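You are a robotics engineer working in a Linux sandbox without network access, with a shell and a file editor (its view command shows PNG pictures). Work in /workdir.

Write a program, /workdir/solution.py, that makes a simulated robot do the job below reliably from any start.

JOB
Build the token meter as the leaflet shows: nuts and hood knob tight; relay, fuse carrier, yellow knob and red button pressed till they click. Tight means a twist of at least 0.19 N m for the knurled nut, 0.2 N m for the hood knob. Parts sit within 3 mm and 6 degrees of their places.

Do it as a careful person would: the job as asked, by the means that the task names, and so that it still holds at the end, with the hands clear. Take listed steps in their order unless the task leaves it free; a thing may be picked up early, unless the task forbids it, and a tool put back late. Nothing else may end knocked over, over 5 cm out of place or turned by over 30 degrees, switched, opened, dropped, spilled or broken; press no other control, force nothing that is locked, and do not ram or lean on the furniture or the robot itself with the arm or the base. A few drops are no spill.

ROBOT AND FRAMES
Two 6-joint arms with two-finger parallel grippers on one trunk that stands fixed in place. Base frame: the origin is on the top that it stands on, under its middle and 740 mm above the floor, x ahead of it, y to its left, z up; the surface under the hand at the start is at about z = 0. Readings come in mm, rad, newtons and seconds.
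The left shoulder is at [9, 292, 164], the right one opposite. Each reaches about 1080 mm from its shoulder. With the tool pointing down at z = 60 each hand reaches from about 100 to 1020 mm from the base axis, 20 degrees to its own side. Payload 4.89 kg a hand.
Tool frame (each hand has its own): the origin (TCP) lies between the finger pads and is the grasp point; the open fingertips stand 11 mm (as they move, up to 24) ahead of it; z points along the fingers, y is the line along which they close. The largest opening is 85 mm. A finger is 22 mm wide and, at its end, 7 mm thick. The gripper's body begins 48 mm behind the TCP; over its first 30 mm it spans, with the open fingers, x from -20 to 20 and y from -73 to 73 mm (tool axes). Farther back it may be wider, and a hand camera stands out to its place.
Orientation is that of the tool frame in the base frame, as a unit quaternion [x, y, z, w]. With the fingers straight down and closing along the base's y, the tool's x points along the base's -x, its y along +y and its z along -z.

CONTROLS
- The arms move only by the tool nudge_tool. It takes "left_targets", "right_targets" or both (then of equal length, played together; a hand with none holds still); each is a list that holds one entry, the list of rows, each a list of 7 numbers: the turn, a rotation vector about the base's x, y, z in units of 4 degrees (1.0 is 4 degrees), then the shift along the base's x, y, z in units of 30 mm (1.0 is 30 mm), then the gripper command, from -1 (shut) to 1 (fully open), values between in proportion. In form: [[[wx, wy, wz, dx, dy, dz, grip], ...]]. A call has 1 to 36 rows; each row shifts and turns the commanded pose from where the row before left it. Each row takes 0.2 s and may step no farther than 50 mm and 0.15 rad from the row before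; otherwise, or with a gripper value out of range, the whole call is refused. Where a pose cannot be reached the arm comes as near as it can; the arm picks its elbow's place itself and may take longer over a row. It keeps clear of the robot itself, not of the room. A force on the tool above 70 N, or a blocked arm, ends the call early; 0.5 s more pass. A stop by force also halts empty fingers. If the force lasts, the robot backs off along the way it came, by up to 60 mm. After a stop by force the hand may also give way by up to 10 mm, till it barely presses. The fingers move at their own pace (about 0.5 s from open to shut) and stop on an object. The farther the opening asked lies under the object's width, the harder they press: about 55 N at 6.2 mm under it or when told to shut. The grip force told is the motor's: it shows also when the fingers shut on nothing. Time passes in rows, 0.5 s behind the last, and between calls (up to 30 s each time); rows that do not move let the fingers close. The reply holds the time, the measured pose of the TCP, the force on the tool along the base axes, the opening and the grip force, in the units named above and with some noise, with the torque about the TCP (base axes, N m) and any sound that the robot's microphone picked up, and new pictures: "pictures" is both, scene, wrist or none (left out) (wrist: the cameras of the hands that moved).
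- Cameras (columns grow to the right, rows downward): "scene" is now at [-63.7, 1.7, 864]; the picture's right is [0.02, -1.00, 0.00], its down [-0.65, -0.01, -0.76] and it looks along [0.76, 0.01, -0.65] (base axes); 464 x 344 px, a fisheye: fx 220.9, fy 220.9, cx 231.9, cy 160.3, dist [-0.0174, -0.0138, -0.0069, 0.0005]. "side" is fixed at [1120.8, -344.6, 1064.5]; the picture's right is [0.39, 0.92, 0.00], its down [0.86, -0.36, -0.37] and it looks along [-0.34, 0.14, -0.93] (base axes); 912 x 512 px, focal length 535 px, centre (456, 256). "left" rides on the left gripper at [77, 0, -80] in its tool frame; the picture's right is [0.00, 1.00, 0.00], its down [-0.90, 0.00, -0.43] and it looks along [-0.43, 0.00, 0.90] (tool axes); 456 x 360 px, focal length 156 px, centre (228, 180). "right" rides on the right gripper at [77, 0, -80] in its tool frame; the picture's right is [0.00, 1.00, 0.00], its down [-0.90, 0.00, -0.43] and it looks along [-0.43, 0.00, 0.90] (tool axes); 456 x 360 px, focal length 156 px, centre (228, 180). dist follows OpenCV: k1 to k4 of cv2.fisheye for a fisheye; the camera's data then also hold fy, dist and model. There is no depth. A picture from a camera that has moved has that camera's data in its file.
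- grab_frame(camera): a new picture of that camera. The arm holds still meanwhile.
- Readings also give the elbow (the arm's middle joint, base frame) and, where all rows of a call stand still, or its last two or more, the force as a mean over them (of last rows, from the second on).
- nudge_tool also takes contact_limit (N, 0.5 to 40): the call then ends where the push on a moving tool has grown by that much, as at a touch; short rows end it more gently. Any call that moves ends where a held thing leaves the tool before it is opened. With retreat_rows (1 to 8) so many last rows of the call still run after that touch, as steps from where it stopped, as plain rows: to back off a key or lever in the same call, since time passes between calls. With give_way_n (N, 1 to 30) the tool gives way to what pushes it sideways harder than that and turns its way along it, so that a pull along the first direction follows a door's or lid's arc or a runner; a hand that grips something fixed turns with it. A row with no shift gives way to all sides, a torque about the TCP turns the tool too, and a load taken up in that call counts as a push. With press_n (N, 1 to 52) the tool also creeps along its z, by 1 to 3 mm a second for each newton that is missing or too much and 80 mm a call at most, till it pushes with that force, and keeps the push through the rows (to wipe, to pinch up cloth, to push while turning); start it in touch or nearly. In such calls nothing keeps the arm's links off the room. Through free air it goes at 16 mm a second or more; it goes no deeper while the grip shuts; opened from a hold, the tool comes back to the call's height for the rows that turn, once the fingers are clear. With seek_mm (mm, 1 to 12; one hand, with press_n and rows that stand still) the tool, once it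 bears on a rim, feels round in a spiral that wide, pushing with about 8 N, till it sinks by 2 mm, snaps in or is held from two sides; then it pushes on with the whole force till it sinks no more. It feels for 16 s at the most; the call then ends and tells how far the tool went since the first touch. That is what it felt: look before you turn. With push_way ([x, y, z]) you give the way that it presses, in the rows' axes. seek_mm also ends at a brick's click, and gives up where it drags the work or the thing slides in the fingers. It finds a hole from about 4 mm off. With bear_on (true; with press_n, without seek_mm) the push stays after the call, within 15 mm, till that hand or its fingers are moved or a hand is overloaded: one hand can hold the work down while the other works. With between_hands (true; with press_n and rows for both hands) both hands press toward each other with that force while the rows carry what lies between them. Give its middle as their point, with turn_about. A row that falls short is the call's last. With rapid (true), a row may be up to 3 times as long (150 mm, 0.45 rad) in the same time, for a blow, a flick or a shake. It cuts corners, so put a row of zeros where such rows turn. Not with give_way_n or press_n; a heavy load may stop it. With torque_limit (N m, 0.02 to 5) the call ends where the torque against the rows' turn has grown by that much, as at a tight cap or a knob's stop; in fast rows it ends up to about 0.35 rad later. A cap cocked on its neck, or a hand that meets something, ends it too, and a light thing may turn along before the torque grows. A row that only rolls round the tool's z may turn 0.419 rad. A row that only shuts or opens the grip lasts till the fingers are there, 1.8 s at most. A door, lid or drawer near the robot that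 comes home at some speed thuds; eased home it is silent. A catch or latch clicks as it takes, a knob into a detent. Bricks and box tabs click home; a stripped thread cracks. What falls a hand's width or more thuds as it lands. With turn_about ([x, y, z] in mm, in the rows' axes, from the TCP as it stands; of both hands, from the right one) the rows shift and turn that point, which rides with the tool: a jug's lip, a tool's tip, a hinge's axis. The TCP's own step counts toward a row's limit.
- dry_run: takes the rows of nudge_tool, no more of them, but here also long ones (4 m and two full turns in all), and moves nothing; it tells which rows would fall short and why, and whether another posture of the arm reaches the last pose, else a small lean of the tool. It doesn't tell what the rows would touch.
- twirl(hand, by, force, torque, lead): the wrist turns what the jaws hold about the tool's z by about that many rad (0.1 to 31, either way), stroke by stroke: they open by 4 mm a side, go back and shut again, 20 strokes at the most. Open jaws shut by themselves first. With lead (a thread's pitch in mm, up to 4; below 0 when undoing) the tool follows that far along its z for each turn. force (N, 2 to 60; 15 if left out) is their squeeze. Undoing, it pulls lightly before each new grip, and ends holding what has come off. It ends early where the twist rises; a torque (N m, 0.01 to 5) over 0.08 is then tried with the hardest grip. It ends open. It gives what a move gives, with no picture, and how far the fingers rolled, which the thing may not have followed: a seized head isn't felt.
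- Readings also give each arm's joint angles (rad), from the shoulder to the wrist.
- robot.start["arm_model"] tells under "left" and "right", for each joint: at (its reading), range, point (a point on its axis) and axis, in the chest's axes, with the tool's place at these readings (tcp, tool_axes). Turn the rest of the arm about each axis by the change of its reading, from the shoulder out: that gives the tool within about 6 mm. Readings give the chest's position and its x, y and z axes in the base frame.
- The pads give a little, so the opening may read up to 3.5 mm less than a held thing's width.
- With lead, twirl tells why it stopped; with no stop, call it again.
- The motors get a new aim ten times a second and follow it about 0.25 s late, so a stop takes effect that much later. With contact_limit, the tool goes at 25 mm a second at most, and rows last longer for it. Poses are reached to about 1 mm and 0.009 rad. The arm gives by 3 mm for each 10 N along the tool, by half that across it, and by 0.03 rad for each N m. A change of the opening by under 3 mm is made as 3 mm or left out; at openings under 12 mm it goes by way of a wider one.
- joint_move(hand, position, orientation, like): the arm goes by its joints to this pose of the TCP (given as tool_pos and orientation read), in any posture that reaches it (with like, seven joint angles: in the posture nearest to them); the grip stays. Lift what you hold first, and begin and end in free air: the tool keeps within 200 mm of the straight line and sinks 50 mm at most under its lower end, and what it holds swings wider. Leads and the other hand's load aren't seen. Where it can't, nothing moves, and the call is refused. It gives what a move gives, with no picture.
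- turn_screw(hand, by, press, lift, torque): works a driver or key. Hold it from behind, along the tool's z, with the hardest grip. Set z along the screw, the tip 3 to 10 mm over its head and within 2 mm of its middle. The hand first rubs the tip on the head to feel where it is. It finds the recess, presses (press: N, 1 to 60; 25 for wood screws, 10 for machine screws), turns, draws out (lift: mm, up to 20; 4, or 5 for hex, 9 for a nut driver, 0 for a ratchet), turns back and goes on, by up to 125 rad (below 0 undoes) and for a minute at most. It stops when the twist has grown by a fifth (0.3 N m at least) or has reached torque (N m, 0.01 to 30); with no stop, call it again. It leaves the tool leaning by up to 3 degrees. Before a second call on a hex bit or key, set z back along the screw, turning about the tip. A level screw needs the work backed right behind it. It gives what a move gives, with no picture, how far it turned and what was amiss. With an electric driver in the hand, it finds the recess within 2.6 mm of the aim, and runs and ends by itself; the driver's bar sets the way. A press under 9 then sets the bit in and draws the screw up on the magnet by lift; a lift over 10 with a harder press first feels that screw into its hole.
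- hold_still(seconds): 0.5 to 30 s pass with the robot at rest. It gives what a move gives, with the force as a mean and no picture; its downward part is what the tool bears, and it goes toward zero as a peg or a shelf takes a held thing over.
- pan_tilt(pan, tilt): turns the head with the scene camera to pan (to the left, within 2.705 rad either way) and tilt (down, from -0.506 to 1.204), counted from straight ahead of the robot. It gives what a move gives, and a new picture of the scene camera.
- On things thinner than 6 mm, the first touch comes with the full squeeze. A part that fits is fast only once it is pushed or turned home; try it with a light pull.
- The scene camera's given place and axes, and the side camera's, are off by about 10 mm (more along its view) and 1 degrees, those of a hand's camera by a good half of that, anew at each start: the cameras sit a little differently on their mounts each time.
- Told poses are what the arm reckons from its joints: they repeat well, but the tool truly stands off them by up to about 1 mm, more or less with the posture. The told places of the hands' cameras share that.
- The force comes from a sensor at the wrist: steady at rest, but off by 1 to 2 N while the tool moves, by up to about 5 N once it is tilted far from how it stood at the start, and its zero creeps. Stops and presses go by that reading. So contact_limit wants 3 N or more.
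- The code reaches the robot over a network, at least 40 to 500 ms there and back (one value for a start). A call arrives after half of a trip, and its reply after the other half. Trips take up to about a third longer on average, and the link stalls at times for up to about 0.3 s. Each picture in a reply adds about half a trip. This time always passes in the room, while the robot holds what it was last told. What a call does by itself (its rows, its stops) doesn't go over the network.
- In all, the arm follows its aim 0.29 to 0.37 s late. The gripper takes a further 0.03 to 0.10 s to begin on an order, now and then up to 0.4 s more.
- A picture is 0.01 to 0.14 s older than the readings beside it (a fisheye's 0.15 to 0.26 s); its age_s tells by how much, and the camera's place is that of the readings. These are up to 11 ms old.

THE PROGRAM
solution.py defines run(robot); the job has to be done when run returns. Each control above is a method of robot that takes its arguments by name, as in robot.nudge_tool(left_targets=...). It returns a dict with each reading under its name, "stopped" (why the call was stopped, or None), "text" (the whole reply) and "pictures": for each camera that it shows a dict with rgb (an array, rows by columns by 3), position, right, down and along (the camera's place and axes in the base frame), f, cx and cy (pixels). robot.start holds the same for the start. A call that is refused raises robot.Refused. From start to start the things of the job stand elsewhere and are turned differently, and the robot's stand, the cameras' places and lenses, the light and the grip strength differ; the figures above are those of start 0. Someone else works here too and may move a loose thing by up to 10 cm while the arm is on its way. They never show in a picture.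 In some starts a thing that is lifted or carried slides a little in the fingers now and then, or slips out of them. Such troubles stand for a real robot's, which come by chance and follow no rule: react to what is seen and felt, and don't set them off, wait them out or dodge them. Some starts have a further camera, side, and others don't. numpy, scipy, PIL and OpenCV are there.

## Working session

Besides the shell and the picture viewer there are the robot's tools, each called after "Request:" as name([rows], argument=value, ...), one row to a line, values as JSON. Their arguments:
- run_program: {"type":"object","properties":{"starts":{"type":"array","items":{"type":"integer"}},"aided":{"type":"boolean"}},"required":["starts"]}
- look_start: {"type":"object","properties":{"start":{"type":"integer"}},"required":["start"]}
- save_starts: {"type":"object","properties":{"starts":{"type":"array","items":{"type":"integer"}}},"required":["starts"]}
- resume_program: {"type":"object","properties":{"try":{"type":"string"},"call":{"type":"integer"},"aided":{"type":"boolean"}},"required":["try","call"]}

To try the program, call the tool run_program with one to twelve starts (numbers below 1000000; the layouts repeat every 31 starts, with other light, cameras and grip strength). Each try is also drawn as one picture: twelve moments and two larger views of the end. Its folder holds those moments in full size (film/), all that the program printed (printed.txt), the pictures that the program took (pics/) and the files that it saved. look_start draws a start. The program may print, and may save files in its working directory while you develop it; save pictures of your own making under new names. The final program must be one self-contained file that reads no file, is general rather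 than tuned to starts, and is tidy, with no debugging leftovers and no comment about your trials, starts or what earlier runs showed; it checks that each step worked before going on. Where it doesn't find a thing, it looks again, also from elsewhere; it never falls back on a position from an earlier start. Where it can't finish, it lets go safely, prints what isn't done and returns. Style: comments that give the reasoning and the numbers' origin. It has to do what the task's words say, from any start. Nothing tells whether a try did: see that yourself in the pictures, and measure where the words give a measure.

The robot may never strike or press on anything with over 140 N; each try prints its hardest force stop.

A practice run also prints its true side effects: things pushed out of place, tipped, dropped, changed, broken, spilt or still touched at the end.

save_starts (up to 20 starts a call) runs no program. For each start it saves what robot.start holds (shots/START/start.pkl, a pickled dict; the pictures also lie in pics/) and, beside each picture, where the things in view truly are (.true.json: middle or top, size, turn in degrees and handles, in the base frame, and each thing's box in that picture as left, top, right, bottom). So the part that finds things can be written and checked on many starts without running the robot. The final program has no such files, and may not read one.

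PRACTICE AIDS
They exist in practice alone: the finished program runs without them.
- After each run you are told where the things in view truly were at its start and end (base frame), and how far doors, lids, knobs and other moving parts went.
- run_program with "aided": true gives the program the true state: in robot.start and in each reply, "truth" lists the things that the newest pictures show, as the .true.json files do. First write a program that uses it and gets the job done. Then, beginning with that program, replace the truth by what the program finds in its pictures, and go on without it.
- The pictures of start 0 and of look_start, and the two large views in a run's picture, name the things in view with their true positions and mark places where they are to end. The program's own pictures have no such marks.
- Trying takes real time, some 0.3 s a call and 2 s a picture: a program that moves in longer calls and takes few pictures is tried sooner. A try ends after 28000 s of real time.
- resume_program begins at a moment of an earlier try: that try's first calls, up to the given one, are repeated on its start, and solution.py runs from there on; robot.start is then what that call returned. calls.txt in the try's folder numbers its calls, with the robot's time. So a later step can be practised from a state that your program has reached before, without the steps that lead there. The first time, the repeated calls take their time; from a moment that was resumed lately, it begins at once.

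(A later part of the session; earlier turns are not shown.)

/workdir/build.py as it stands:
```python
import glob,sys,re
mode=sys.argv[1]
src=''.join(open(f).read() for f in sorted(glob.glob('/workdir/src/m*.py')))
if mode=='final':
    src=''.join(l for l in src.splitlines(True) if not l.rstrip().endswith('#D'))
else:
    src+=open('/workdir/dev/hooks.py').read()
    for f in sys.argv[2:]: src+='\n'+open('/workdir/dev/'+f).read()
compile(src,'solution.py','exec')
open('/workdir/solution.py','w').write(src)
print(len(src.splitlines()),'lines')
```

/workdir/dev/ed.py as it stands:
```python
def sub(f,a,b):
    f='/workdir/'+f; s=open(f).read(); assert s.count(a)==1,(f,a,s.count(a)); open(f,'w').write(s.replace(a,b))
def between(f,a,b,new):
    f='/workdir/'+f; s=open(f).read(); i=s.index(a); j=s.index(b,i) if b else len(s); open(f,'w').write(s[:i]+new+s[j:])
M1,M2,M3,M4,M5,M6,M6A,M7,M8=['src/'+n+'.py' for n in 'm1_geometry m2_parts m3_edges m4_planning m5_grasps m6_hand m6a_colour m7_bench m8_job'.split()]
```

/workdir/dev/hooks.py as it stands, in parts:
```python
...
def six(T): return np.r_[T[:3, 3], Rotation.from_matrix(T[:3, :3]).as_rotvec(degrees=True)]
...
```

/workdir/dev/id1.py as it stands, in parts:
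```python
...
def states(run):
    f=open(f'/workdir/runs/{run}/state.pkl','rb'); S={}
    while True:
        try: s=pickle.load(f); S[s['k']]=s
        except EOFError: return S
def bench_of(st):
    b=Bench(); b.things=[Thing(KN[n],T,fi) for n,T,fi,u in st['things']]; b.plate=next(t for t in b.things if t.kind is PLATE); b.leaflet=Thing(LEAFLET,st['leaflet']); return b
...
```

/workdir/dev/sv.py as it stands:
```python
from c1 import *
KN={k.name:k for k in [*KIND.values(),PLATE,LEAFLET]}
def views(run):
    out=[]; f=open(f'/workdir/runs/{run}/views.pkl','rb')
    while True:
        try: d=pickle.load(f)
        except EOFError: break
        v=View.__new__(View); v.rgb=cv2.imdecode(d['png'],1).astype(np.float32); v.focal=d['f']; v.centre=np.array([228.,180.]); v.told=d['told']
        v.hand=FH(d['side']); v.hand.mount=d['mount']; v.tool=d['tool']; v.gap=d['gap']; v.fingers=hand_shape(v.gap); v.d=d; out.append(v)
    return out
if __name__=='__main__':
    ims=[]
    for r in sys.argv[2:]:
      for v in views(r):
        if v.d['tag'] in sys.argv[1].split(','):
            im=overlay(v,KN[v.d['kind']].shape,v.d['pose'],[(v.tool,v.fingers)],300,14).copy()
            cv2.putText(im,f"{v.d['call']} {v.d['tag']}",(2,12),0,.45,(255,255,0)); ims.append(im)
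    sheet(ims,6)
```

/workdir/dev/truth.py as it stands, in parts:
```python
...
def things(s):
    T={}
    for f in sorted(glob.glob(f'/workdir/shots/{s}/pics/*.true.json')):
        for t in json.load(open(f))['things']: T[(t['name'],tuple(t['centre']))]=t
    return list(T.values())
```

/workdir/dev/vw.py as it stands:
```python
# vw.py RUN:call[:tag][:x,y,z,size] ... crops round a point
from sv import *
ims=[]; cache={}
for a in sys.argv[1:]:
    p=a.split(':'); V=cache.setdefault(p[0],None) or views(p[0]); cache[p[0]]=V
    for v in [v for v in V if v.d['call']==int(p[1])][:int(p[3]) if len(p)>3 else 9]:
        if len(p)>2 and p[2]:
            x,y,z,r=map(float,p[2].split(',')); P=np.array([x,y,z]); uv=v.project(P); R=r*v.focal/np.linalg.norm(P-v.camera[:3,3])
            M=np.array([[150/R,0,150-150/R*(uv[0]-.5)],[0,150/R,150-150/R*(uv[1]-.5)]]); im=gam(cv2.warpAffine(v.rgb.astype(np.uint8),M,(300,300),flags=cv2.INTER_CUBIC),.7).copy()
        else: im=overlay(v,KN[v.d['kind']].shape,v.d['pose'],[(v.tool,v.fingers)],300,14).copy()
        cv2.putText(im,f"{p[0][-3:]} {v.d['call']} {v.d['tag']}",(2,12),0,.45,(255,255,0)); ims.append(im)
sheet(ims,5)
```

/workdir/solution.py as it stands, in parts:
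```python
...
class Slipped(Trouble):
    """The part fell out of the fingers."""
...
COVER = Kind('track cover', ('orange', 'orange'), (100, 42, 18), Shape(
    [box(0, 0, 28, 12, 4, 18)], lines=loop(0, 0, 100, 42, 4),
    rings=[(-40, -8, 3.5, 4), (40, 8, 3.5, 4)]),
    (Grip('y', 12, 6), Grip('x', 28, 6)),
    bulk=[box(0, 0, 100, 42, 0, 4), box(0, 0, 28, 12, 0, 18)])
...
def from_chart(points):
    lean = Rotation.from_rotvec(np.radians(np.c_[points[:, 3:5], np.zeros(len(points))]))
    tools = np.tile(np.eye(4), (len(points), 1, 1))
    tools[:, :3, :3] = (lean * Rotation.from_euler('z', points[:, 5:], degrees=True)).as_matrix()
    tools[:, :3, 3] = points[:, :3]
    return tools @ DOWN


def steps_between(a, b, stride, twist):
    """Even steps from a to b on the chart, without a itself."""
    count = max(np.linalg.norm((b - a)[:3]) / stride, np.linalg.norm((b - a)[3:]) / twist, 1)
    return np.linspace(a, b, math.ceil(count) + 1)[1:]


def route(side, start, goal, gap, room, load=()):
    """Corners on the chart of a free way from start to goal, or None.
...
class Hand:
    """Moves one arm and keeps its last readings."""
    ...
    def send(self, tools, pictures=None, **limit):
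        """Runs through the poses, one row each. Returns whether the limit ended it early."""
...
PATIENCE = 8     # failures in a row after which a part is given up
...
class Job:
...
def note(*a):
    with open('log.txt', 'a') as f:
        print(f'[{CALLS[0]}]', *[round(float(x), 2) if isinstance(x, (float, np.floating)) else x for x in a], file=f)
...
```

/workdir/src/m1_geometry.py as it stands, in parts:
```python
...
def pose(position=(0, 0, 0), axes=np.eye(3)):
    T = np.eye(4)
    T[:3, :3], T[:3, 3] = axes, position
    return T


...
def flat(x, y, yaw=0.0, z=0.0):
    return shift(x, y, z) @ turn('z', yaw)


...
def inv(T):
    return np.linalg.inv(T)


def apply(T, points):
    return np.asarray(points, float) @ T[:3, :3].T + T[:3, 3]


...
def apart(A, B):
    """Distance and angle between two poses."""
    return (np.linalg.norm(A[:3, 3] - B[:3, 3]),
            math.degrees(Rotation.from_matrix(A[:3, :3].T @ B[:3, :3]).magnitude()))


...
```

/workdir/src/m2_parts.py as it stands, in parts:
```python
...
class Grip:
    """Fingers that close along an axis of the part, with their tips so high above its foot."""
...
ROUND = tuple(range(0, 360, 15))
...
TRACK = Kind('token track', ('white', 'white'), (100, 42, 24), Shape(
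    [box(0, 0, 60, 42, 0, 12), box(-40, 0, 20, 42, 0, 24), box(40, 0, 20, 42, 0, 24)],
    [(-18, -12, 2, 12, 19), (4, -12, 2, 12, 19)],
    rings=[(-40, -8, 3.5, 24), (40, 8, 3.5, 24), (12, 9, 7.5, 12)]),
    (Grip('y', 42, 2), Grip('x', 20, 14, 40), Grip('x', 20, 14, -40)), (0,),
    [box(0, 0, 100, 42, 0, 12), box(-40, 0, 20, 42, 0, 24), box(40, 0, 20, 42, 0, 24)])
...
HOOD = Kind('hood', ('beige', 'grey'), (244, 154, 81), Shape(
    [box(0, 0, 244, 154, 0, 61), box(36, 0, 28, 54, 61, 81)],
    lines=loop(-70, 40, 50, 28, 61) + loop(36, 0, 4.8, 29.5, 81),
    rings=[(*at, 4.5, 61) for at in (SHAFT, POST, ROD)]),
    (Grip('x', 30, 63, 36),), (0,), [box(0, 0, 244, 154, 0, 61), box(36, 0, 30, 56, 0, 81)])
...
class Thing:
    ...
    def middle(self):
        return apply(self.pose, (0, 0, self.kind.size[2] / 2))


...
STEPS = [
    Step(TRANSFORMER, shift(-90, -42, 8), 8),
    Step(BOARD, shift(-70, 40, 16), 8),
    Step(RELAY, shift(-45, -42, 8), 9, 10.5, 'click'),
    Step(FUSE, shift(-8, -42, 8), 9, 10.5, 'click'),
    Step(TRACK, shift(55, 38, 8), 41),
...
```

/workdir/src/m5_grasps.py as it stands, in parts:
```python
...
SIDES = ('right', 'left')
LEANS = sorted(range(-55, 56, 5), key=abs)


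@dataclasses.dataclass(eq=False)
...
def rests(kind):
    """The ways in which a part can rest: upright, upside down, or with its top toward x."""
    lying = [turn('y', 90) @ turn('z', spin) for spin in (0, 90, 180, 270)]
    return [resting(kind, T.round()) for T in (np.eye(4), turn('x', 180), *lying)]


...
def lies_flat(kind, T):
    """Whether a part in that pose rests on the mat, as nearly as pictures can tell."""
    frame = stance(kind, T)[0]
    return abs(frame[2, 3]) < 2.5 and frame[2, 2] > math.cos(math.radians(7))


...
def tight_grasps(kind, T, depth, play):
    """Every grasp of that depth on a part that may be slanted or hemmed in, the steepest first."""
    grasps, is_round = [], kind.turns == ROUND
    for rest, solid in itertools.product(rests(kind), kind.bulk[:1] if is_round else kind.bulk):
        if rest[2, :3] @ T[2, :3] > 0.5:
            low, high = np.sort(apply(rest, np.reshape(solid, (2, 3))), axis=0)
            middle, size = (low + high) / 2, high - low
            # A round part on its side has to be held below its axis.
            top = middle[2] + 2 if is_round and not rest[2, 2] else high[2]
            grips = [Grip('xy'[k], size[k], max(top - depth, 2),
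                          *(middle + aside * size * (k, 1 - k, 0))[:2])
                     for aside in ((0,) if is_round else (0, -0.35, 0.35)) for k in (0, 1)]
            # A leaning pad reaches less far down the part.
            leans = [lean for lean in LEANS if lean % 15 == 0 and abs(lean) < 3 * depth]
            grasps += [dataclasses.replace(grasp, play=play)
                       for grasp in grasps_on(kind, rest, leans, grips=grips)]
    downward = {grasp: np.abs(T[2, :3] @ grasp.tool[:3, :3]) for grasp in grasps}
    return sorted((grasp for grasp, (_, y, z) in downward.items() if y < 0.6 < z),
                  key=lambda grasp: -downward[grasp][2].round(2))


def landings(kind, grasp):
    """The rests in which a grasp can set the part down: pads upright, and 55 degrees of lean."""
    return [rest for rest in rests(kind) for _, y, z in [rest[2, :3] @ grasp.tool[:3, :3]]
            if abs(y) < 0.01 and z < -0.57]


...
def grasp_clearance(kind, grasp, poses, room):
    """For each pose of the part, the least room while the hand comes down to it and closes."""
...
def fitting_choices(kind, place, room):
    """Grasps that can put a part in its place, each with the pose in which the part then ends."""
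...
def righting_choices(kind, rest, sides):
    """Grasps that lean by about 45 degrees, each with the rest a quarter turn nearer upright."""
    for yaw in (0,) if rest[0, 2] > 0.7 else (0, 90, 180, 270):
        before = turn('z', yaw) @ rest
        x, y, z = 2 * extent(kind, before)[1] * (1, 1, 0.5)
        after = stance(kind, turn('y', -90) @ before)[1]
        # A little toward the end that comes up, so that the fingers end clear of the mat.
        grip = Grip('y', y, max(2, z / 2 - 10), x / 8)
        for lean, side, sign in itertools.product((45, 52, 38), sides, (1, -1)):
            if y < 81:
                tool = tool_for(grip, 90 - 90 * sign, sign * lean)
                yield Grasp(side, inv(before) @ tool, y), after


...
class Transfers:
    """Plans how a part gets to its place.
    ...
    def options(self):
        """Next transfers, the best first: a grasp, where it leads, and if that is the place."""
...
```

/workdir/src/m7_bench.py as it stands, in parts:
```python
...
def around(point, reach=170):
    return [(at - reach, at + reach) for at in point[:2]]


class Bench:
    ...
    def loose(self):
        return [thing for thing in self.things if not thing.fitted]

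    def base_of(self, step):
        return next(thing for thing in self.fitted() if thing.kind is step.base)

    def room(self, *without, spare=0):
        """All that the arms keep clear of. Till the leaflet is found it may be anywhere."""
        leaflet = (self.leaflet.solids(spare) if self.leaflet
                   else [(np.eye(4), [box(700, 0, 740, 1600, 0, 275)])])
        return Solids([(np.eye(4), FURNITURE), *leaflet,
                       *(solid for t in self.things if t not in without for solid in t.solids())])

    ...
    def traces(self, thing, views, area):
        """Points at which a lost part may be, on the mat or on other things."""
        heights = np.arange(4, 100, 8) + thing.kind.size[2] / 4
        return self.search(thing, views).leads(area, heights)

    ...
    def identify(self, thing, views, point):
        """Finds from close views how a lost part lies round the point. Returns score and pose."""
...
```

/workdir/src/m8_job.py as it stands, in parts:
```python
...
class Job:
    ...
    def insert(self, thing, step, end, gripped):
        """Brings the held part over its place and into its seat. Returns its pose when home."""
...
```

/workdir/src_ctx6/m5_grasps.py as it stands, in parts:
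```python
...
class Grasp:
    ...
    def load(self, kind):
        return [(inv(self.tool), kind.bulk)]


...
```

```bash
cd /workdir/dev; export OMP_NUM_THREADS=1 OPENBLAS_NUM_THREADS=1; cat > rp.py <<'E'
# rescue planning on recorded cases
from id1 import *
def plan_all(b,th,step,n=4):
    place=b.base_of(step).pose@step.place
    fits=list(fitting_choices(step.kind,place,b.room(*b.things))); txt=''
    for k in range(n):
        t0=time.time()
        o=next(Transfers(th,fits,b.room(th)).options(),None)
        if o is None: return txt+f' FAIL({time.time()-t0:.0f}s)'
        g,end,fin=o; tool=th.pose@g.tool
        txt+=f' {g.side[0]}{math.degrees(math.acos(min(1,-tool[2,2]))):.0f} w{g.width:.0f} p{g.play:.0f} ({time.time()-t0:.0f}s)'+('' if fin else f'>{end[0,3]:.0f},{end[1,3]:.0f},{end[2,2]:.0f}')
        th.pose=end
        if fin: return txt
    return txt+' LONG'
if __name__=='__main__':
  CASES=[('020_start103',8,(404,406,407,409)),('020_start106',10,(660,662)),('020_start108',6,(349,351)),('020_start108',6,(855,857)),('020_start106',1,(71,73)),('020_start105',0,(44,45,46,47,48,49,50,51,52,53))]
  for run,k,calls in CASES:
    b=bench_of(states(run)[k]); kind=STEPS[k].kind
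    V=[v for v in views(run) if v.d['call'] in calls and v.d['tag'] in('high','around')][:4]
    cands=[t for t in b.loose() if t.kind is kind]; th=min(cands,key=lambda t:apart(t.pose,V[0].d['pose'])[0]); th.lost=True
    p=next(b.traces(th,V,around(V[0].d['pose'][:3,3],250)))
    sc,th.pose=b.identify(th,V,p); print(run,kind.name,round(sc,2),th.middle(),th.pose[2,:3],lies_flat(kind,th.pose),plan_all(b,th,STEPS[k]),flush=True)
E
timeout 560 python3 rp.py
```

```text
020_start103 knurled nut 1.81 [836.13 -23.27   9.17] [-0.6 -0.   0.8] False  l52 w25 p8 (1s)>730,20,1 r0 w25 p10 (0s)
020_start106 cash cup 1.22 [ 792.72 -332.18   19.92] [0. 0. 1.] True  r0 w44 p10 (0s)
020_start108 gauge rail 1.95 [ 838.65 -332.56    6.27] [-0.   -1.    0.04] True  FAIL(3s)
020_start108 gauge rail 2.0 [ 746.67 -101.23   25.02] [ 0.   -0.02  1.  ] False  FAIL(1s)
020_start106 timer board 1.62 [ 727.6  -415.92   12.78] [-0. -0.  1.] True  r0 w42 p10 (0s)
020_start105 transformer 1.42 [ 799.75 -259.57   29.01] [ 0.12 -0.29  0.95] False  r7 w36 p10 (0s)>820,-340,1 r0 w36 p10 (0s)
```

```bash
cd /workdir/dev; export OMP_NUM_THREADS=1 OPENBLAS_NUM_THREADS=1; cat > rp2.py <<'E'
from rp import *
for run,k,calls in [('020_start108',6,(349,351)),('020_start108',6,(855,857))]:
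    b=bench_of(states(run)[k]); kind=STEPS[k].kind
    V=[v for v in views(run) if v.d['call'] in calls and v.d['tag'] in('high','around')][:4]
    cands=[t for t in b.loose() if t.kind is kind]; th=min(cands,key=lambda t:apart(t.pose,V[0].d['pose'])[0]); th.lost=True
    p=next(b.traces(th,V,around(V[0].d['pose'][:3,3],250)))
    sc,th.pose=b.identify(th,V,p); print(six(b.plate.pose), six(inv(b.plate.pose)@th.pose), apply(inv(b.plate.pose),th.middle()), [(t.kind.name,six(inv(b.plate.pose)@t.pose)) for t in b.things if apart(t.pose,th.pose)[0]<70])
    room=b.room(th)
    for depth,play in ((16,6),(9,5),(5,5)):
        G=tight_grasps(kind,th.pose,depth,play)
        c=[grasp_clearance(kind,g,th.pose,room)[0] for g in G]
        print(depth,play,len(G),sorted([(round(x,2),g.width,len(landings(kind,g))) for x,g in zip(c,G)])[::-1][:6])
E
timeout 560 python3 rp2.py; python3 vw.py 020_start108:349:838,-332,6,50 020_start108:351:838,-332,6,50 020_start108:855:746,-101,25,60 020_start108:857:746,-101,25,60
```

```text
[ 784.76 -150.61    0.06    0.01    0.     89.92] [-186.11  -50.62    6.04  -44.77   95.31  -98.76] [-181.88  -54.13    6.23] [('yellow knob', array([-173.53,   17.36,   -0.1 ,   -0.01,   -0.  ,  -80.92])), ('gauge rail', array([-186.11,  -50.62,    6.04,  -44.77,   95.31,  -98.76]))]
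16 6 168 [(np.float64(22.12), np.float64(36.0), 1), (np.float64(22.12), np.float64(36.0), 1), (np.float64(21.99), np.float64(36.0), 1), (np.float64(21.99), np.float64(36.0), 1), (np.float64(21.85), np.float64(36.0), 1), (np.float64(21.85), np.float64(36.0), 1)]
9 5 72 [(np.float64(23.12), np.float64(36.0), 1), (np.float64(23.12), np.float64(36.0), 1), (np.float64(22.99), np.float64(36.0), 1), (np.float64(22.99), np.float64(36.0), 1), (np.float64(22.85), np.float64(36.0), 1), (np.float64(22.85), np.float64(36.0), 1)]
5 5 24 [(np.float64(26.98), np.float64(36.0), 1), (np.float64(26.98), np.float64(36.0), 1), (np.float64(26.79), np.float64(11.0), 1), (np.float64(26.79), np.float64(11.0), 1), (np.float64(26.79), np.float64(11.0), 1), (np.float64(26.79), np.float64(11.0), 1)]
[ 784.76 -150.61    0.06    0.01    0.     89.92] [ 49.31  38.07  19.46  -0.94   0.02 -19.45] [49.33 38.16 24.96] [('back plate', array([ 0.,  0.,  0., -0.,  0.,  0.])), ('token track', array([54.15, 37.64,  8.  ,  0.  ,  0.  ,  0.1 ])), ('gauge rail', array([ 49.31,  38.07,  19.46,  -0.94,   0.02, -19.45])), ('magnet', array([65.09, 47.16, 13.  ,  0.  ,  0.  ,  0.1 ]))]
16 6 168 [(np.float64(0.0), np.float64(36.0), 1), (np.float64(0.0), np.float64(36.0), 1), (np.float64(0.0), np.float64(36.0), 1), (np.float64(0.0), np.float64(36.0), 1), (np.float64(0.0), np.float64(36.0), 1), (np.float64(0.0), np.float64(36.0), 1)]
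9 5 72 [(np.float64(0.0), np.float64(36.0), 1), (np.float64(0.0), np.float64(36.0), 1), (np.float64(0.0), np.float64(36.0), 1), (np.float64(0.0), np.float64(36.0), 1), (np.float64(0.0), np.float64(36.0), 1), (np.float64(0.0), np.float64(36.0), 1)]
5 5 24 [(np.float64(0.0), np.float64(36.0), 1), (np.float64(0.0), np.float64(36.0), 1), (np.float64(0.0), np.float64(36.0), 1), (np.float64(0.0), np.float64(36.0), 1), (np.float64(0.0), np.float64(36.0), 1), (np.float64(0.0), np.float64(36.0), 1)]
```

View /workdir/pics/m.png

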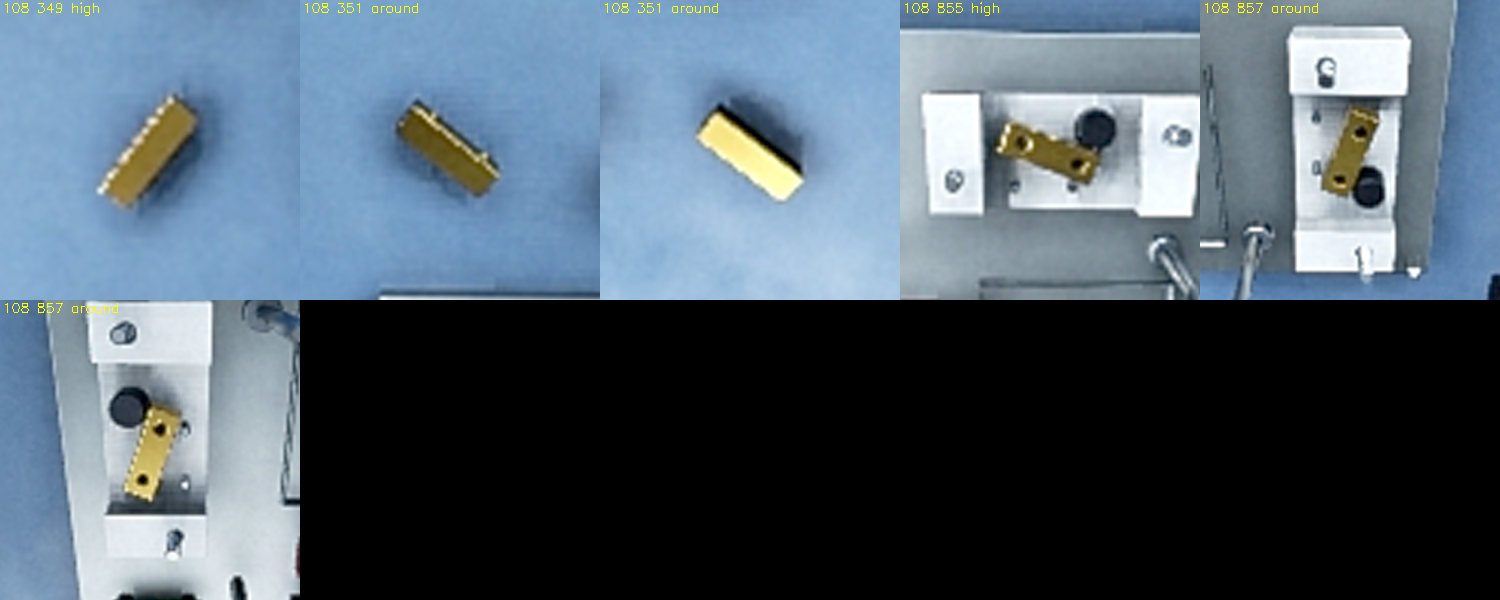

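```bash
cd /workdir; export OMP_NUM_THREADS=1 OPENBLAS_NUM_THREADS=1; python3 - <<'E'
import sys; sys.path.insert(0,'dev')
from ed import *
sub(M5,"""        # A little toward the end that comes up, so that the fingers end clear of the mat.
        grip = Grip('y', y, max(2, z / 2 - 10), x / 8)
""","""        # Toward the end that comes up, since the leaning pads hang 11.3 mm below where they hold.
        grip = Grip('y', y, max(1.7, z / 2 - 10), max(x / 8, 13 - x / 2))
""")
sub(M5,"""                     for aside in ((0,) if is_round else (0, -0.35, 0.35)) for k in (0, 1)]
""","""                     for aside in ASIDES[:1 if is_round else None] for k in (0, 1)]
""")
sub(M5,"""LEANS = sorted(range(-55, 56, 5), key=abs)
""","""LEANS = sorted(range(-55, 56, 5), key=abs)
ASIDES = sorted(np.linspace(-0.4, 0.4, 9), key=abs)   # off the middle, as shares of the length
""")
E
cd dev; cat > rp3.py <<'E'
from rp import *
b=bench_of(states('020_start105')[0]); b.things=[b.plate]
for step in STEPS[:9]+STEPS[10:]:
    kind=step.kind
    if step.base is TRACK and len(b.things)==1: b.things.append(Thing(TRACK,b.plate.pose@STEPS[4].place,True))
    for i,rest in enumerate(rests(kind)):
        if kind.turns==ROUND and i>2 or 180 in kind.turns and i>3 or kind is HOOD and i: continue
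        th=Thing(kind,flat(760,-480,35)@rest)
        print(kind.name,i,plan_all(b,th,step,5),flush=True)
E
timeout 570 python3 rp3.py
```

```text
transformer 0  r0 w36 p10 (0s)
transformer 1  r38 w30 p10 (0s)>850,-386,0 r45 w30 p10 (0s)>880,-310,1 r0 w36 p10 (0s)
transformer 2  r38 w30 p10 (0s)>790,-340,1 r0 w36 p10 (0s)
transformer 3  r38 w36 p10 (0s)>790,-340,1 r0 w36 p10 (0s)
timer board 0  r0 w42 p10 (0s)
timer board 1  r38 w44 p10 (1s)>730,-327,0 r45 w44 p10 (0s)>730,-340,1 r0 w42 p10 (0s)
timer board 2  r38 w44 p10 (0s)>760,-340,1 r0 w42 p10 (0s)
timer board 3  r38 w80 p10 (0s)>760,-340,1 r0 w42 p10 (0s)
timer board 4  r38 w44 p10 (0s)>700,-340,1 r0 w42 p10 (0s)
timer board 5  r38 w80 p10 (0s)>760,-340,1 r0 w42 p10 (0s)
relay 0  r0 w20 p10 (0s)
relay 1  r38 w26 p10 (0s)>850,-386,0 r45 w26 p10 (0s)>820,-310,1 r0 w20 p10 (0s)
relay 2  r38 w26 p10 (0s)>790,-340,1 r0 w20 p10 (0s)
relay 3  r38 w20 p10 (0s)>790,-310,1 r0 w20 p10 (0s)
fuse carrier 0  r0 w12 p10 (0s)
fuse carrier 1  r38 w24 p10 (0s)>850,-385,0 r45 w24 p10 (0s)>850,-310,1 r0 w12 p10 (0s)
fuse carrier 2  r38 w24 p10 (0s)>790,-310,1 r0 w12 p10 (0s)
fuse carrier 3  r38 w12 p10 (0s)>790,-310,1 r0 w12 p10 (0s)
token track 0  r0 w42 p10 (0s)
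token track 1  r38 w42 p10 (1s)>700,-298,0 r45 w42 p10 (0s)>670,-310,1 r0 w42 p10 (0s)
token track 2  r38 w42 p10 (0s)>670,-310,1 r0 w42 p10 (0s)
token track 3  r45 w12 p10 (3s)>628,-220,0 r45 w42 p10 (0s)>670,-310,1 r0 w42 p10 (0s)
token track 4  r38 w42 p10 (0s)>670,-310,1 r0 w42 p10 (0s)
token track 5  r45 w12 p10 (3s)>628,-220,0 r45 w42 p10 (0s)>670,-310,1 r0 w42 p10 (0s)
magnet 0  r0 w14 p10 (0s)
magnet 1  r38 w14 p10 (1s)>670,-211,0 r45 w14 p10 (0s)>670,-130,1 r0 w14 p10 (0s)
magnet 2  r38 w14 p10 (0s)>670,-190,1 r0 w14 p10 (0s)
gauge rail 0  r0 w12 p10 (0s)
gauge rail 1  r38 w12 p10 (0s)>670,-226,0 r45 w12 p10 (0s)>670,-130,1 r0 w12 p10 (0s)
gauge rail 2  r38 w12 p10 (0s)>670,-220,1 r0 w12 p10 (0s)
gauge rail 3  r38 w36 p10 (0s)>760,-340,1 r0 w12 p10 (0s)
track cover 0  r0 w12 p10 (0s)
track cover 1  r38 w42 p10 (1s)>700,-301,0 r45 w42 p10 (0s)>670,-310,1 r0 w12 p10 (0s)
track cover 2  r38 w42 p10 (0s)>670,-310,1 r0 w12 p10 (0s)
track cover 3  r45 w4 p10 (2s)>666,-288,0 r45 w42 p10 (0s)>670,-310,1 r0 w12 p10 (0s)
knurled nut 0  r0 w25 p10 (0s)
knurled nut 1  r38 w25 p10 (1s)>700,-332,0 r45 w25 p10 (0s)>640,-220,1 r0 w25 p10 (0s)
knurled nut 2  r38 w25 p10 (0s)>760,-310,1 r0 w25 p10 (0s)
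cash cup 0  r0 w44 p10 (0s)
cash cup 1  r38 w44 p10 (0s)>850,-360,0 r45 w44 p10 (0s)>910,-310,1 r0 w44 p10 (0s)
cash cup 2  r38 w44 p10 (0s)>790,-340,1 r0 w44 p10 (0s)
cash cup 3  r38 w80 p10 (0s)>790,-340,1 r0 w44 p10 (0s)
hood 0  r0 w30 p10 (0s)
hood knob 0  r0 w27 p10 (0s)
hood knob 1  r38 w27 p10 (1s)>700,-301,0 r45 w27 p10 (0s)>760,-310,1 r0 w27 p10 (0s)
hood knob 2  r38 w27 p10 (0s)>760,-310,1 r0 w27 p10 (0s)
red button 0  r0 w18 p10 (0s)
red button 1  r38 w18 p10 (0s)>670,-271,0 r45 w18 p10 (0s)>670,-130,1 r0 w18 p10 (0s)
red button 2  r38 w18 p10 (0s)>670,-190,1 r0 w18 p10 (0s)
yellow knob 0  r0 w24 p10 (0s)
yellow knob 1  r38 w24 p10 (1s)>700,-331,0 r45 w24 p10 (0s)>760,-310,1 r0 w24 p10 (0s)
yellow knob 2  r38 w24 p10 (0s)>760,-310,1 r0 w24 p10 (0s)
```

```bash
cd /workdir; export OMP_NUM_THREADS=1 OPENBLAS_NUM_THREADS=1; cat > dev/drop.py <<'E'
# ---- DEV: opens the fingers in mid-carry, to practise the recovery
_rng=[None]; _armed=[False]; _steps=set()
_travel=Hand.travel
def _dropping_travel(self,goal,room,**o):
    if self.load and _armed[0] and 'pictures' in o or self.load and _armed[0] and _rng[0].random()<0.25:
        _armed[0]=False; rng=_rng[0]
        corners=route(self.side,self.aim,goal,max(self.gap,self.opening),room,self.load)
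        if corners is not None:
            tools=[]
            for a,b in zip(corners,corners[1:]):
                leg=list(from_chart(steps_between(a,b,25,6))); tools+=leg+leg[-1:]
            n=len(tools); i=int(n*(rng.uniform(.55,1.05) if rng.random()<.7 else rng.uniform(.05,.6)))
            i=max(1,min(i,n)); self.send(tools[:i]); shut=self.opening
            self.opening=min(self.gap+14,85)
            self.send((tools[i:i+2]+[tools[min(i+1,n-1)]]*3)[:4])
            note('DROPPED',i,n,six(self.tool@self.load[0][0]))
            raise Slipped('dropped on purpose')
    return _travel(self,goal,room,**o)
Hand.travel=_dropping_travel
_do=Job.do
def _do2(self,step,only_fetch=False):
    if _rng[0] is None: _rng[0]=np.random.default_rng(int(abs(self.hands['right'].robot.start['right_tool_pos'][0])*10))
    _armed[0]=not only_fetch and _rng[0].random()<DROP_P
    try: _do(self,step,only_fetch)
    except Trouble as t:
        note('GAVE UP',t); print('GAVE UP',t)
        if step.kind in (TRACK,HOOD,COVER): raise
Job.do=_do2
DROP_P=0.6; PATIENCE=4
E
python3 build.py dev drop.py; python3 -m pyflakes solution.py 2>/dev/null | head
```

```text
2069 lines
```

Request:
run_program(starts=[110,111,112,113,114,115], aided=true)

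```text
start 110: the program ran to its end; ended at 1759 s after 460 calls; force stops 0; side effects: none; picture: runs/021_start110/film.png
truly, at the start (base frame, mm): timer board middle [831.0, -343.0, 13.0], turned 109.0 degrees; transformer middle [724.0, -579.0, 16.0], turned -80.0 degrees; token track middle [935.0, -283.0, 12.0], turned 48.0 degrees; gauge rail middle [621.0, -199.0, 6.0], turned -100.0 degrees; track cover middle [955.0, 14.0, 9.0], turned 165.0 degrees; cash cup middle [785.0, -493.0, 20.0], turned -111.0 degrees; meter hood middle [758.0, 263.0, 41.0], turned -6.0 degrees; relay middle [758.0, -312.0, 10.0], turned 109.0 degrees; fuse carrier middle [903.0, -454.0, 6.0], turned 76.0 degrees; knurled nut middle [947.0, -152.0, 8.0], turned 146.0 degrees; knurled nut middle [978.0, 340.0, 8.0], turned 137.0 degrees; hood knob middle [644.0, 30.0, 9.0], turned -156.0 degrees; minutes knob middle [911.0, -579.0, 9.0], turned -129.0 degrees; return button middle [892.0, 88.0, 9.0], turned 78.0 degrees; meter leaflet middle [486.0, -242.0, 133.0], turned 88.0 degrees; meter back plate middle [785.0, -150.0, 42.0], turned 90.0 degrees
truly, at the end (base frame, mm): timer board middle [745.0, -220.0, 29.0], turned 90.0 degrees; transformer middle [827.0, -240.0, 24.0], turned 90.0 degrees; token track middle [722.0, -91.0, 29.0], turned 110.0 degrees; gauge rail middle [621.0, -199.0, 6.0], turned -100.0 degrees; round magnet middle [947.0, -209.0, 9.0], turned 94.0 degrees; track cover middle [955.0, 14.0, 9.0], turned 165.0 degrees; cash cup middle [785.0, -493.0, 20.0], turned -111.0 degrees; meter hood middle [758.0, 263.0, 41.0], turned -6.0 degrees; relay middle [827.0, -195.0, 24.0], turned 90.0 degrees; fuse carrier middle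 [827.0, -158.0, 23.0], turned 90.0 degrees; knurled nut middle [947.0, -152.0, 8.0], turned 146.0 degrees; knurled nut middle [978.0, 340.0, 8.0], turned 137.0 degrees; hood knob middle [644.0, 30.0, 9.0], turned -156.0 degrees; minutes knob middle [911.0, -579.0, 9.0], turned -129.0 degrees; return button middle [892.0, 88.0, 9.0], turned 78.0 degrees; meter leaflet middle [486.0, -242.0, 133.0], turned 88.0 degrees
fuse carrier: dropped on purpose
fuse carrier: the fuse carrier does not click
fuse carrier: the part slipped out of the right hand
fuse carrier: the fuse carrier does not click
fuse carrier: the part slipped out of the right hand
token track: dropped on purpose
token track: the fingers met something over the token track
token track: the fingers met something over the token track
token track: the fingers met something over the token track
GAVE UP the token track could not be fitted
Stopped: the token track could not be fitted. Not fitted: token track, magnet, gauge rail, track cover, knurled nut, knurled nut, cash cup, hood, hood knob, red button, yellow knob

start 111: the program ran to its end; ended at 7458 s after 1715 calls; force stops 0; side effects: tm relay on the floor; picture: runs/021_start111/film.png
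truly, at the start (base frame, mm): timer board middle [989.0, -410.0, 13.0], turned 128.0 degrees; transformer middle [725.0, -574.0, 16.0], turned 129.0 degrees; token track middle [750.0, -377.0, 12.0], turned 37.0 degrees; gauge rail middle [657.0, -238.0, 6.0], turned 3.0 degrees; round magnet middle [906.0, -460.0, 9.0], turned -36.0 degrees; track cover middle [970.0, -21.0, 9.0], turned -163.0 degrees; cash cup middle [889.0, -383.0, 20.0], turned -84.0 degrees; meter hood middle [692.0, 250.0, 41.0], turned 118.0 degrees; relay middle [806.0, -526.0, 10.0], turned -121.0 degrees; fuse carrier middle [650.0, -104.0, 6.0], turned -10.0 degrees; knurled nut middle [985.0, 88.0, 8.0], turned 80.0 degrees; knurled nut middle [950.0, 237.0, 8.0], turned 50.0 degrees; hood knob middle [851.0, 47.0, 9.0], turned 154.0 degrees; minutes knob middle [896.0, -202.0, 9.0], turned -179.0 degrees; return button middle [652.0, -28.0, 9.0], turned -26.0 degrees; meter leaflet middle [495.0, -263.0, 133.0], turned 97.0 degrees
truly, at the end (base frame, mm): timer board middle [745.0, -219.0, 29.0], turned 90.0 degrees; transformer middle [827.0, -239.0, 24.0], turned -90.0 degrees; token track middle [747.0, -95.0, 20.0], turned 89.0 degrees; gauge rail middle [759.0, -102.0, 25.0], turned 90.0 degrees; round magnet middle [738.0, -82.0, 26.0], turned -180.0 degrees; track cover middle [748.0, -94.0, 42.0], turned -90.0 degrees; cash cup middle [828.0, -88.0, 28.0], turned 90.0 degrees; meter hood middle [786.0, -149.0, 49.0], turned 90.0 degrees; relay middle [1469.0, -50.0, -730.0], turned -41.0 degrees; fuse carrier middle [827.0, -157.0, 23.0], turned -90.0 degrees; knurled nut middle [740.0, -54.0, 45.0], turned -153.0 degrees; knurled nut middle [755.0, -134.0, 44.0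], turned -73.0 degrees; hood knob middle [775.0, -149.0, 83.0], turned -157.0 degrees; minutes knob middle [1014.0, -151.0, 9.0], turned -172.0 degrees; return button middle [789.0, -49.0, 80.0], turned 76.0 degrees; meter leaflet middle [494.0, -264.0, 133.0], turned 97.0 degrees
transformer: dropped on purpose
transformer: the part slipped out of the right hand
relay: dropped on purpose
relay: the relay was not found
relay: the relay was not found
relay: the relay was not found
GAVE UP the relay could not be fitted
fuse carrier: the fingers closed to 12.0 mm on the fuse carrier
fuse carrier: dropped on purpose
fuse carrier: the fuse carrier does not click
fuse carrier: the right hand has no free way to [ 892. -158.   99.]
token track: dropped on purpose
magnet: dropped on purpose
magnet: the magnet was not found
magnet: no hand can bring the magnet to its place
magnet: the magnet was not found
GAVE UP the magnet could not be fitted
knurled nut: the part slipped out of the left hand
knurled nut: dropped on purpose
cash cup: dropped on purpose
hood knob: dropped on purpose
hood knob: the hood knob was not found
hood knob: the hood knob was not found
hood knob: the hood knob was not found
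GAVE UP the hood knob could not be fitted
yellow knob: dropped on purpose
yellow knob: no hand can bring the yellow knob to its place
yellow knob: no hand can bring the yellow knob to its place
yellow knob: no hand can bring the yellow knob to its place
GAVE UP the yellow knob could not be fitted
The token meter is built.

start 112: the program ran to its end; ended at 4275 s after 1416 calls; force stops 0; side effects: none; picture: runs/021_start112/film.png
truly, at the start (base frame, mm): timer board middle [975.0, -432.0, 13.0], turned 164.0 degrees; transformer middle [978.0, -320.0, 16.0], turned 38.0 degrees; token track middle [806.0, -453.0, 12.0], turned 125.0 degrees; gauge rail middle [901.0, -498.0, 6.0], turned 100.0 degrees; round magnet middle [816.0, -590.0, 9.0], turned 125.0 degrees; track cover middle [944.0, -188.0, 9.0], turned -24.0 degrees; cash cup middle [612.0, -514.0, 20.0], turned -87.0 degrees; meter hood middle [727.0, 154.0, 41.0], turned -14.0 degrees; relay middle [724.0, -579.0, 10.0], turned -46.0 degrees; fuse carrier middle [678.0, -488.0, 6.0], turned 36.0 degrees; knurled nut middle [723.0, -53.0, 8.0], turned -166.0 degrees; knurled nut middle [616.0, -193.0, 8.0], turned 5.0 degrees; hood knob middle [782.0, -69.0, 9.0], turned 171.0 degrees; minutes knob middle [660.0, -301.0, 9.0], turned 55.0 degrees; return button middle [941.0, -64.0, 9.0], turned 67.0 degrees; meter leaflet middle [473.0, -241.0, 133.0], turned 92.0 degrees
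truly, at the end (base frame, mm): timer board middle [746.0, -320.0, 29.0], turned 90.0 degrees; transformer middle [828.0, -340.0, 24.0], turned -90.0 degrees; token track middle [747.0, -195.0, 20.0], turned 90.0 degrees; gauge rail middle [759.0, -203.0, 26.0], turned 91.0 degrees; round magnet middle [741.0, -181.0, 25.0], turned -132.0 degrees; track cover middle [896.0, -278.0, 9.0], turned -91.0 degrees; cash cup middle [612.0, -514.0, 20.0], turned -87.0 degrees; meter hood middle [727.0, 154.0, 41.0], turned -14.0 degrees; relay middle [828.0, -295.0, 24.0], turned 90.0 degrees; fuse carrier middle [827.0, -258.0, 23.0], turned 90.0 degrees; knurled nut middle [723.0, -53.0, 8.0], turned -166.0 degrees; knurled nut middle [616.0, -193.0, 8.0], turned 5.0 degrees; hood knob middle [782.0, -69.0, 9.0], turned 171.0 degrees; minutes knob middle [660.0, -301.0, 9.0], turned 55.0 degrees; return button middle [941.0, -64.0, 9.0], turned 67.0 degrees; meter leaflet middle [473.0, -241.0, 133.0], turned 92.0 degrees
relay: dropped on purpose
relay: the relay is not where it was seen
fuse carrier: the fuse carrier does not click
magnet: dropped on purpose
magnet: the magnet was not found
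magnet: the magnet was not found
magnet: the magnet was not found
GAVE UP the magnet could not be fitted
track cover: dropped on purpose
track cover: the track cover does not go into its seat
track cover: the track cover does not go into its seat
track cover: the track cover does not go into its seat
track cover: the track cover does not go into its seat
GAVE UP the track cover could not be fitted
Stopped: the track cover could not be fitted. Not fitted: track cover, knurled nut, knurled nut, cash cup, hood, hood knob, red button, yellow knob

start 113: the program ran to its end; ended at 3871 s after 1209 calls; force stops 0; side effects: none; picture: runs/021_start113/film.png
truly, at the start (base frame, mm): timer board middle [740.0, -403.0, 13.0], turned -152.0 degrees; transformer middle [799.0, -477.0, 16.0], turned 178.0 degrees; token track middle [848.0, -387.0, 12.0], turned 73.0 degrees; gauge rail middle [974.0, -381.0, 6.0], turned 108.0 degrees; round magnet middle [945.0, 55.0, 9.0], turned -146.0 degrees; track cover middle [961.0, -40.0, 9.0], turned -47.0 degrees; cash cup middle [949.0, -565.0, 20.0], turned -70.0 degrees; meter hood middle [652.0, 223.0, 41.0], turned 9.0 degrees; relay middle [703.0, -505.0, 10.0], turned -85.0 degrees; fuse carrier middle [571.0, -431.0, 6.0], turned -26.0 degrees; knurled nut middle [967.0, -194.0, 8.0], turned -57.0 degrees; knurled nut middle [953.0, 299.0, 8.0], turned -38.0 degrees; hood knob middle [783.0, 27.0, 9.0], turned 168.0 degrees; minutes knob middle [948.0, -330.0, 9.0], turned -83.0 degrees; return button middle [863.0, 90.0, 9.0], turned -16.0 degrees; meter leaflet middle [525.0, -171.0, 133.0], turned 100.0 degrees
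truly, at the end (base frame, mm): timer board middle [744.0, -220.0, 29.0], turned 90.0 degrees; transformer middle [826.0, -240.0, 24.0], turned -90.0 degrees; token track middle [745.0, -95.0, 20.0], turned 90.0 degrees; gauge rail middle [757.0, -102.0, 25.0], turned -90.0 degrees; round magnet middle [735.0, -83.0, 22.0], turned 80.0 degrees; track cover middle [745.0, -96.0, 41.0], turned -90.0 degrees; cash cup middle [825.0, -89.0, 28.0], turned -90.0 degrees; meter hood middle [783.0, -151.0, 49.0], turned 90.0 degrees; relay middle [826.0, -195.0, 24.0], turned 90.0 degrees; fuse carrier middle [826.0, -158.0, 23.0], turned -90.0 degrees; knurled nut middle [738.0, -56.0, 43.0], turned 3.0 degrees; knurled nut middle [754.0, -136.0, 43.0], turned 38.0 degrees; hood knob middle [784.0, -175.0, 78.0], turned 105.0 degrees; minutes knob middle [784.0, -238.0, 80.0], turned 0.0 degrees; return button middle [787.0, -50.0, 80.0], turned 17.0 degrees
transformer: the part slipped out of the right hand
transformer: dropped on purpose
fuse carrier: the fuse carrier does not click
token track: dropped on purpose
magnet: the fingers closed to 1.7 mm on the magnet
gauge rail: dropped on purpose
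gauge rail: the part slipped out of the right hand
knurled nut: the part slipped out of the right hand
cash cup: the part slipped out of the right hand
cash cup: dropped on purpose
hood: the part slipped out of the left hand
hood knob: dropped on purpose
The token meter is built.

start 114: the program ran to its end; ended at 3951 s after 987 calls; force stops 0; side effects: none; picture: runs/021_start114/film.png
truly, at the start (base frame, mm): timer board middle [958.0, -477.0, 13.0], turned -102.0 degrees; transformer middle [910.0, -387.0, 16.0], turned -107.0 degrees; token track middle [794.0, -497.0, 12.0], turned -153.0 degrees; gauge rail middle [912.0, -275.0, 6.0], turned -57.0 degrees; round magnet middle [888.0, -620.0, 9.0], turned 151.0 degrees; track cover middle [907.0, -149.0, 9.0], turned 91.0 degrees; cash cup middle [677.0, -676.0, 20.0], turned 1.0 degrees; meter hood middle [697.0, 143.0, 41.0], turned 63.0 degrees; relay middle [802.0, -588.0, 10.0], turned -162.0 degrees; fuse carrier middle [649.0, -310.0, 6.0], turned 75.0 degrees; knurled nut middle [924.0, 43.0, 8.0], turned 104.0 degrees; knurled nut middle [863.0, 93.0, 8.0], turned 33.0 degrees; hood knob middle [955.0, 108.0, 9.0], turned 53.0 degrees; minutes knob middle [648.0, -590.0, 9.0], turned 93.0 degrees; return button middle [853.0, -69.0, 9.0], turned 60.0 degrees; meter leaflet middle [489.0, -269.0, 133.0], turned 83.0 degrees
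truly, at the end (base frame, mm): timer board middle [746.0, -320.0, 29.0], turned 90.0 degrees; transformer middle [828.0, -340.0, 24.0], turned 90.0 degrees; token track middle [749.0, -195.0, 20.0], turned 90.0 degrees; gauge rail middle [749.0, -201.0, 26.0], turned -101.0 degrees; round magnet middle [739.0, -183.0, 22.0], turned -59.0 degrees; track cover middle [704.0, -96.0, 9.0], turned 67.0 degrees; cash cup middle [677.0, -676.0, 20.0], turned 1.0 degrees; meter hood middle [697.0, 143.0, 41.0], turned 63.0 degrees; relay middle [828.0, -295.0, 24.0], turned -91.0 degrees; fuse carrier middle [828.0, -258.0, 23.0], turned -90.0 degrees; knurled nut middle [924.0, 43.0, 8.0], turned 104.0 degrees; knurled nut middle [863.0, 93.0, 8.0], turned 33.0 degrees; hood knob middle [955.0, 108.0, 9.0], turned 53.0 degrees; minutes knob middle [648.0, -590.0, 9.0], turned 93.0 degrees; return button middle [853.0, -69.0, 9.0], turned 60.0 degrees; meter leaflet middle [489.0, -269.0, 133.0], turned 83.0 degrees
transformer: the part slipped out of the right hand
transformer: the part slipped out of the right hand
relay: the relay does not click
relay: the relay has slid in the fingers
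fuse carrier: dropped on purpose
fuse carrier: the part slipped out of the right hand
fuse carrier: the part slipped out of the right hand
fuse carrier: the fuse carrier does not click
fuse carrier: the part slipped out of the right hand
fuse carrier: the fuse carrier does not click
token track: the token track has slid in the fingers
token track: the part slipped out of the right hand
magnet: dropped on purpose
gauge rail: dropped on purpose
gauge rail: the fingers met something over the gauge rail
gauge rail: the fingers met something over the gauge rail
gauge rail: the fingers met something over the gauge rail
GAVE UP the gauge rail could not be fitted
track cover: dropped on purpose
track cover: the track cover was not found
track cover: the track cover was not found
track cover: the track cover was not found
GAVE UP the track cover could not be fitted
Stopped: the track cover could not be fitted. Not fitted: track cover, knurled nut, knurled nut, cash cup, hood, hood knob, red button, yellow knob

start 115: the program ran to its end; ended at 3976 s after 1209 calls; force stops 0; side effects: none; picture: runs/021_start115/film.png
truly, at the start (base frame, mm): timer board middle [704.0, -581.0, 13.0], turned -82.0 degrees; transformer middle [774.0, -431.0, 16.0], turned 118.0 degrees; token track middle [943.0, -480.0, 12.0], turned -135.0 degrees; gauge rail middle [703.0, -443.0, 6.0], turned -34.0 degrees; round magnet middle [664.0, -321.0, 9.0], turned 97.0 degrees; track cover middle [930.0, -56.0, 9.0], turned 94.0 degrees; cash cup middle [933.0, -367.0, 20.0], turned 0.0 degrees; meter hood middle [712.0, 273.0, 41.0], turned -6.0 degrees; relay middle [802.0, -343.0, 10.0], turned -67.0 degrees; fuse carrier middle [641.0, -374.0, 6.0], turned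 -79.0 degrees; knurled nut middle [871.0, 12.0, 8.0], turned 15.0 degrees; knurled nut middle [917.0, 232.0, 8.0], turned -20.0 degrees; hood knob middle [924.0, -176.0, 9.0], turned -29.0 degrees; minutes knob middle [989.0, -216.0, 9.0], turned -135.0 degrees; return button middle [902.0, 123.0, 9.0], turned -14.0 degrees; meter leaflet middle [480.0, -232.0, 133.0], turned 83.0 degrees
truly, at the end (base frame, mm): timer board middle [746.0, -220.0, 29.0], turned 90.0 degrees; transformer middle [827.0, -239.0, 24.0], turned -90.0 degrees; token track middle [748.0, -95.0, 20.0], turned 90.0 degrees; gauge rail middle [761.0, -101.0, 25.0], turned -90.0 degrees; round magnet middle [739.0, -82.0, 22.0], turned -172.0 degrees; track cover middle [747.0, -95.0, 41.0], turned 90.0 degrees; cash cup middle [828.0, -88.0, 28.0], turned 90.0 degrees; meter hood middle [786.0, -149.0, 49.0], turned 90.0 degrees; relay middle [827.0, -195.0, 24.0], turned -90.0 degrees; fuse carrier middle [827.0, -158.0, 23.0], turned -90.0 degrees; knurled nut middle [755.0, -135.0, 43.0], turned 32.0 degrees; knurled nut middle [740.0, -55.0, 43.0], turned 72.0 degrees; hood knob middle [795.0, -199.0, 78.0], turned 48.0 degrees; minutes knob middle [785.0, -238.0, 80.0], turned -89.0 degrees; return button middle [789.0, -50.0, 80.0], turned 65.0 degrees
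timer board: dropped on purpose
relay: dropped on purpose
fuse carrier: dropped on purpose
fuse carrier: the fuse carrier does not click
gauge rail: dropped on purpose
knurled nut: dropped on purpose
knurled nut: dropped on purpose
cash cup: dropped on purpose
hood knob: dropped on purpose
hood knob: the hood knob was not found
hood knob: the hood knob was not found
hood knob: the hood knob was not found
GAVE UP the hood knob could not be fitted
yellow knob: dropped on purpose
The token meter is built.
```

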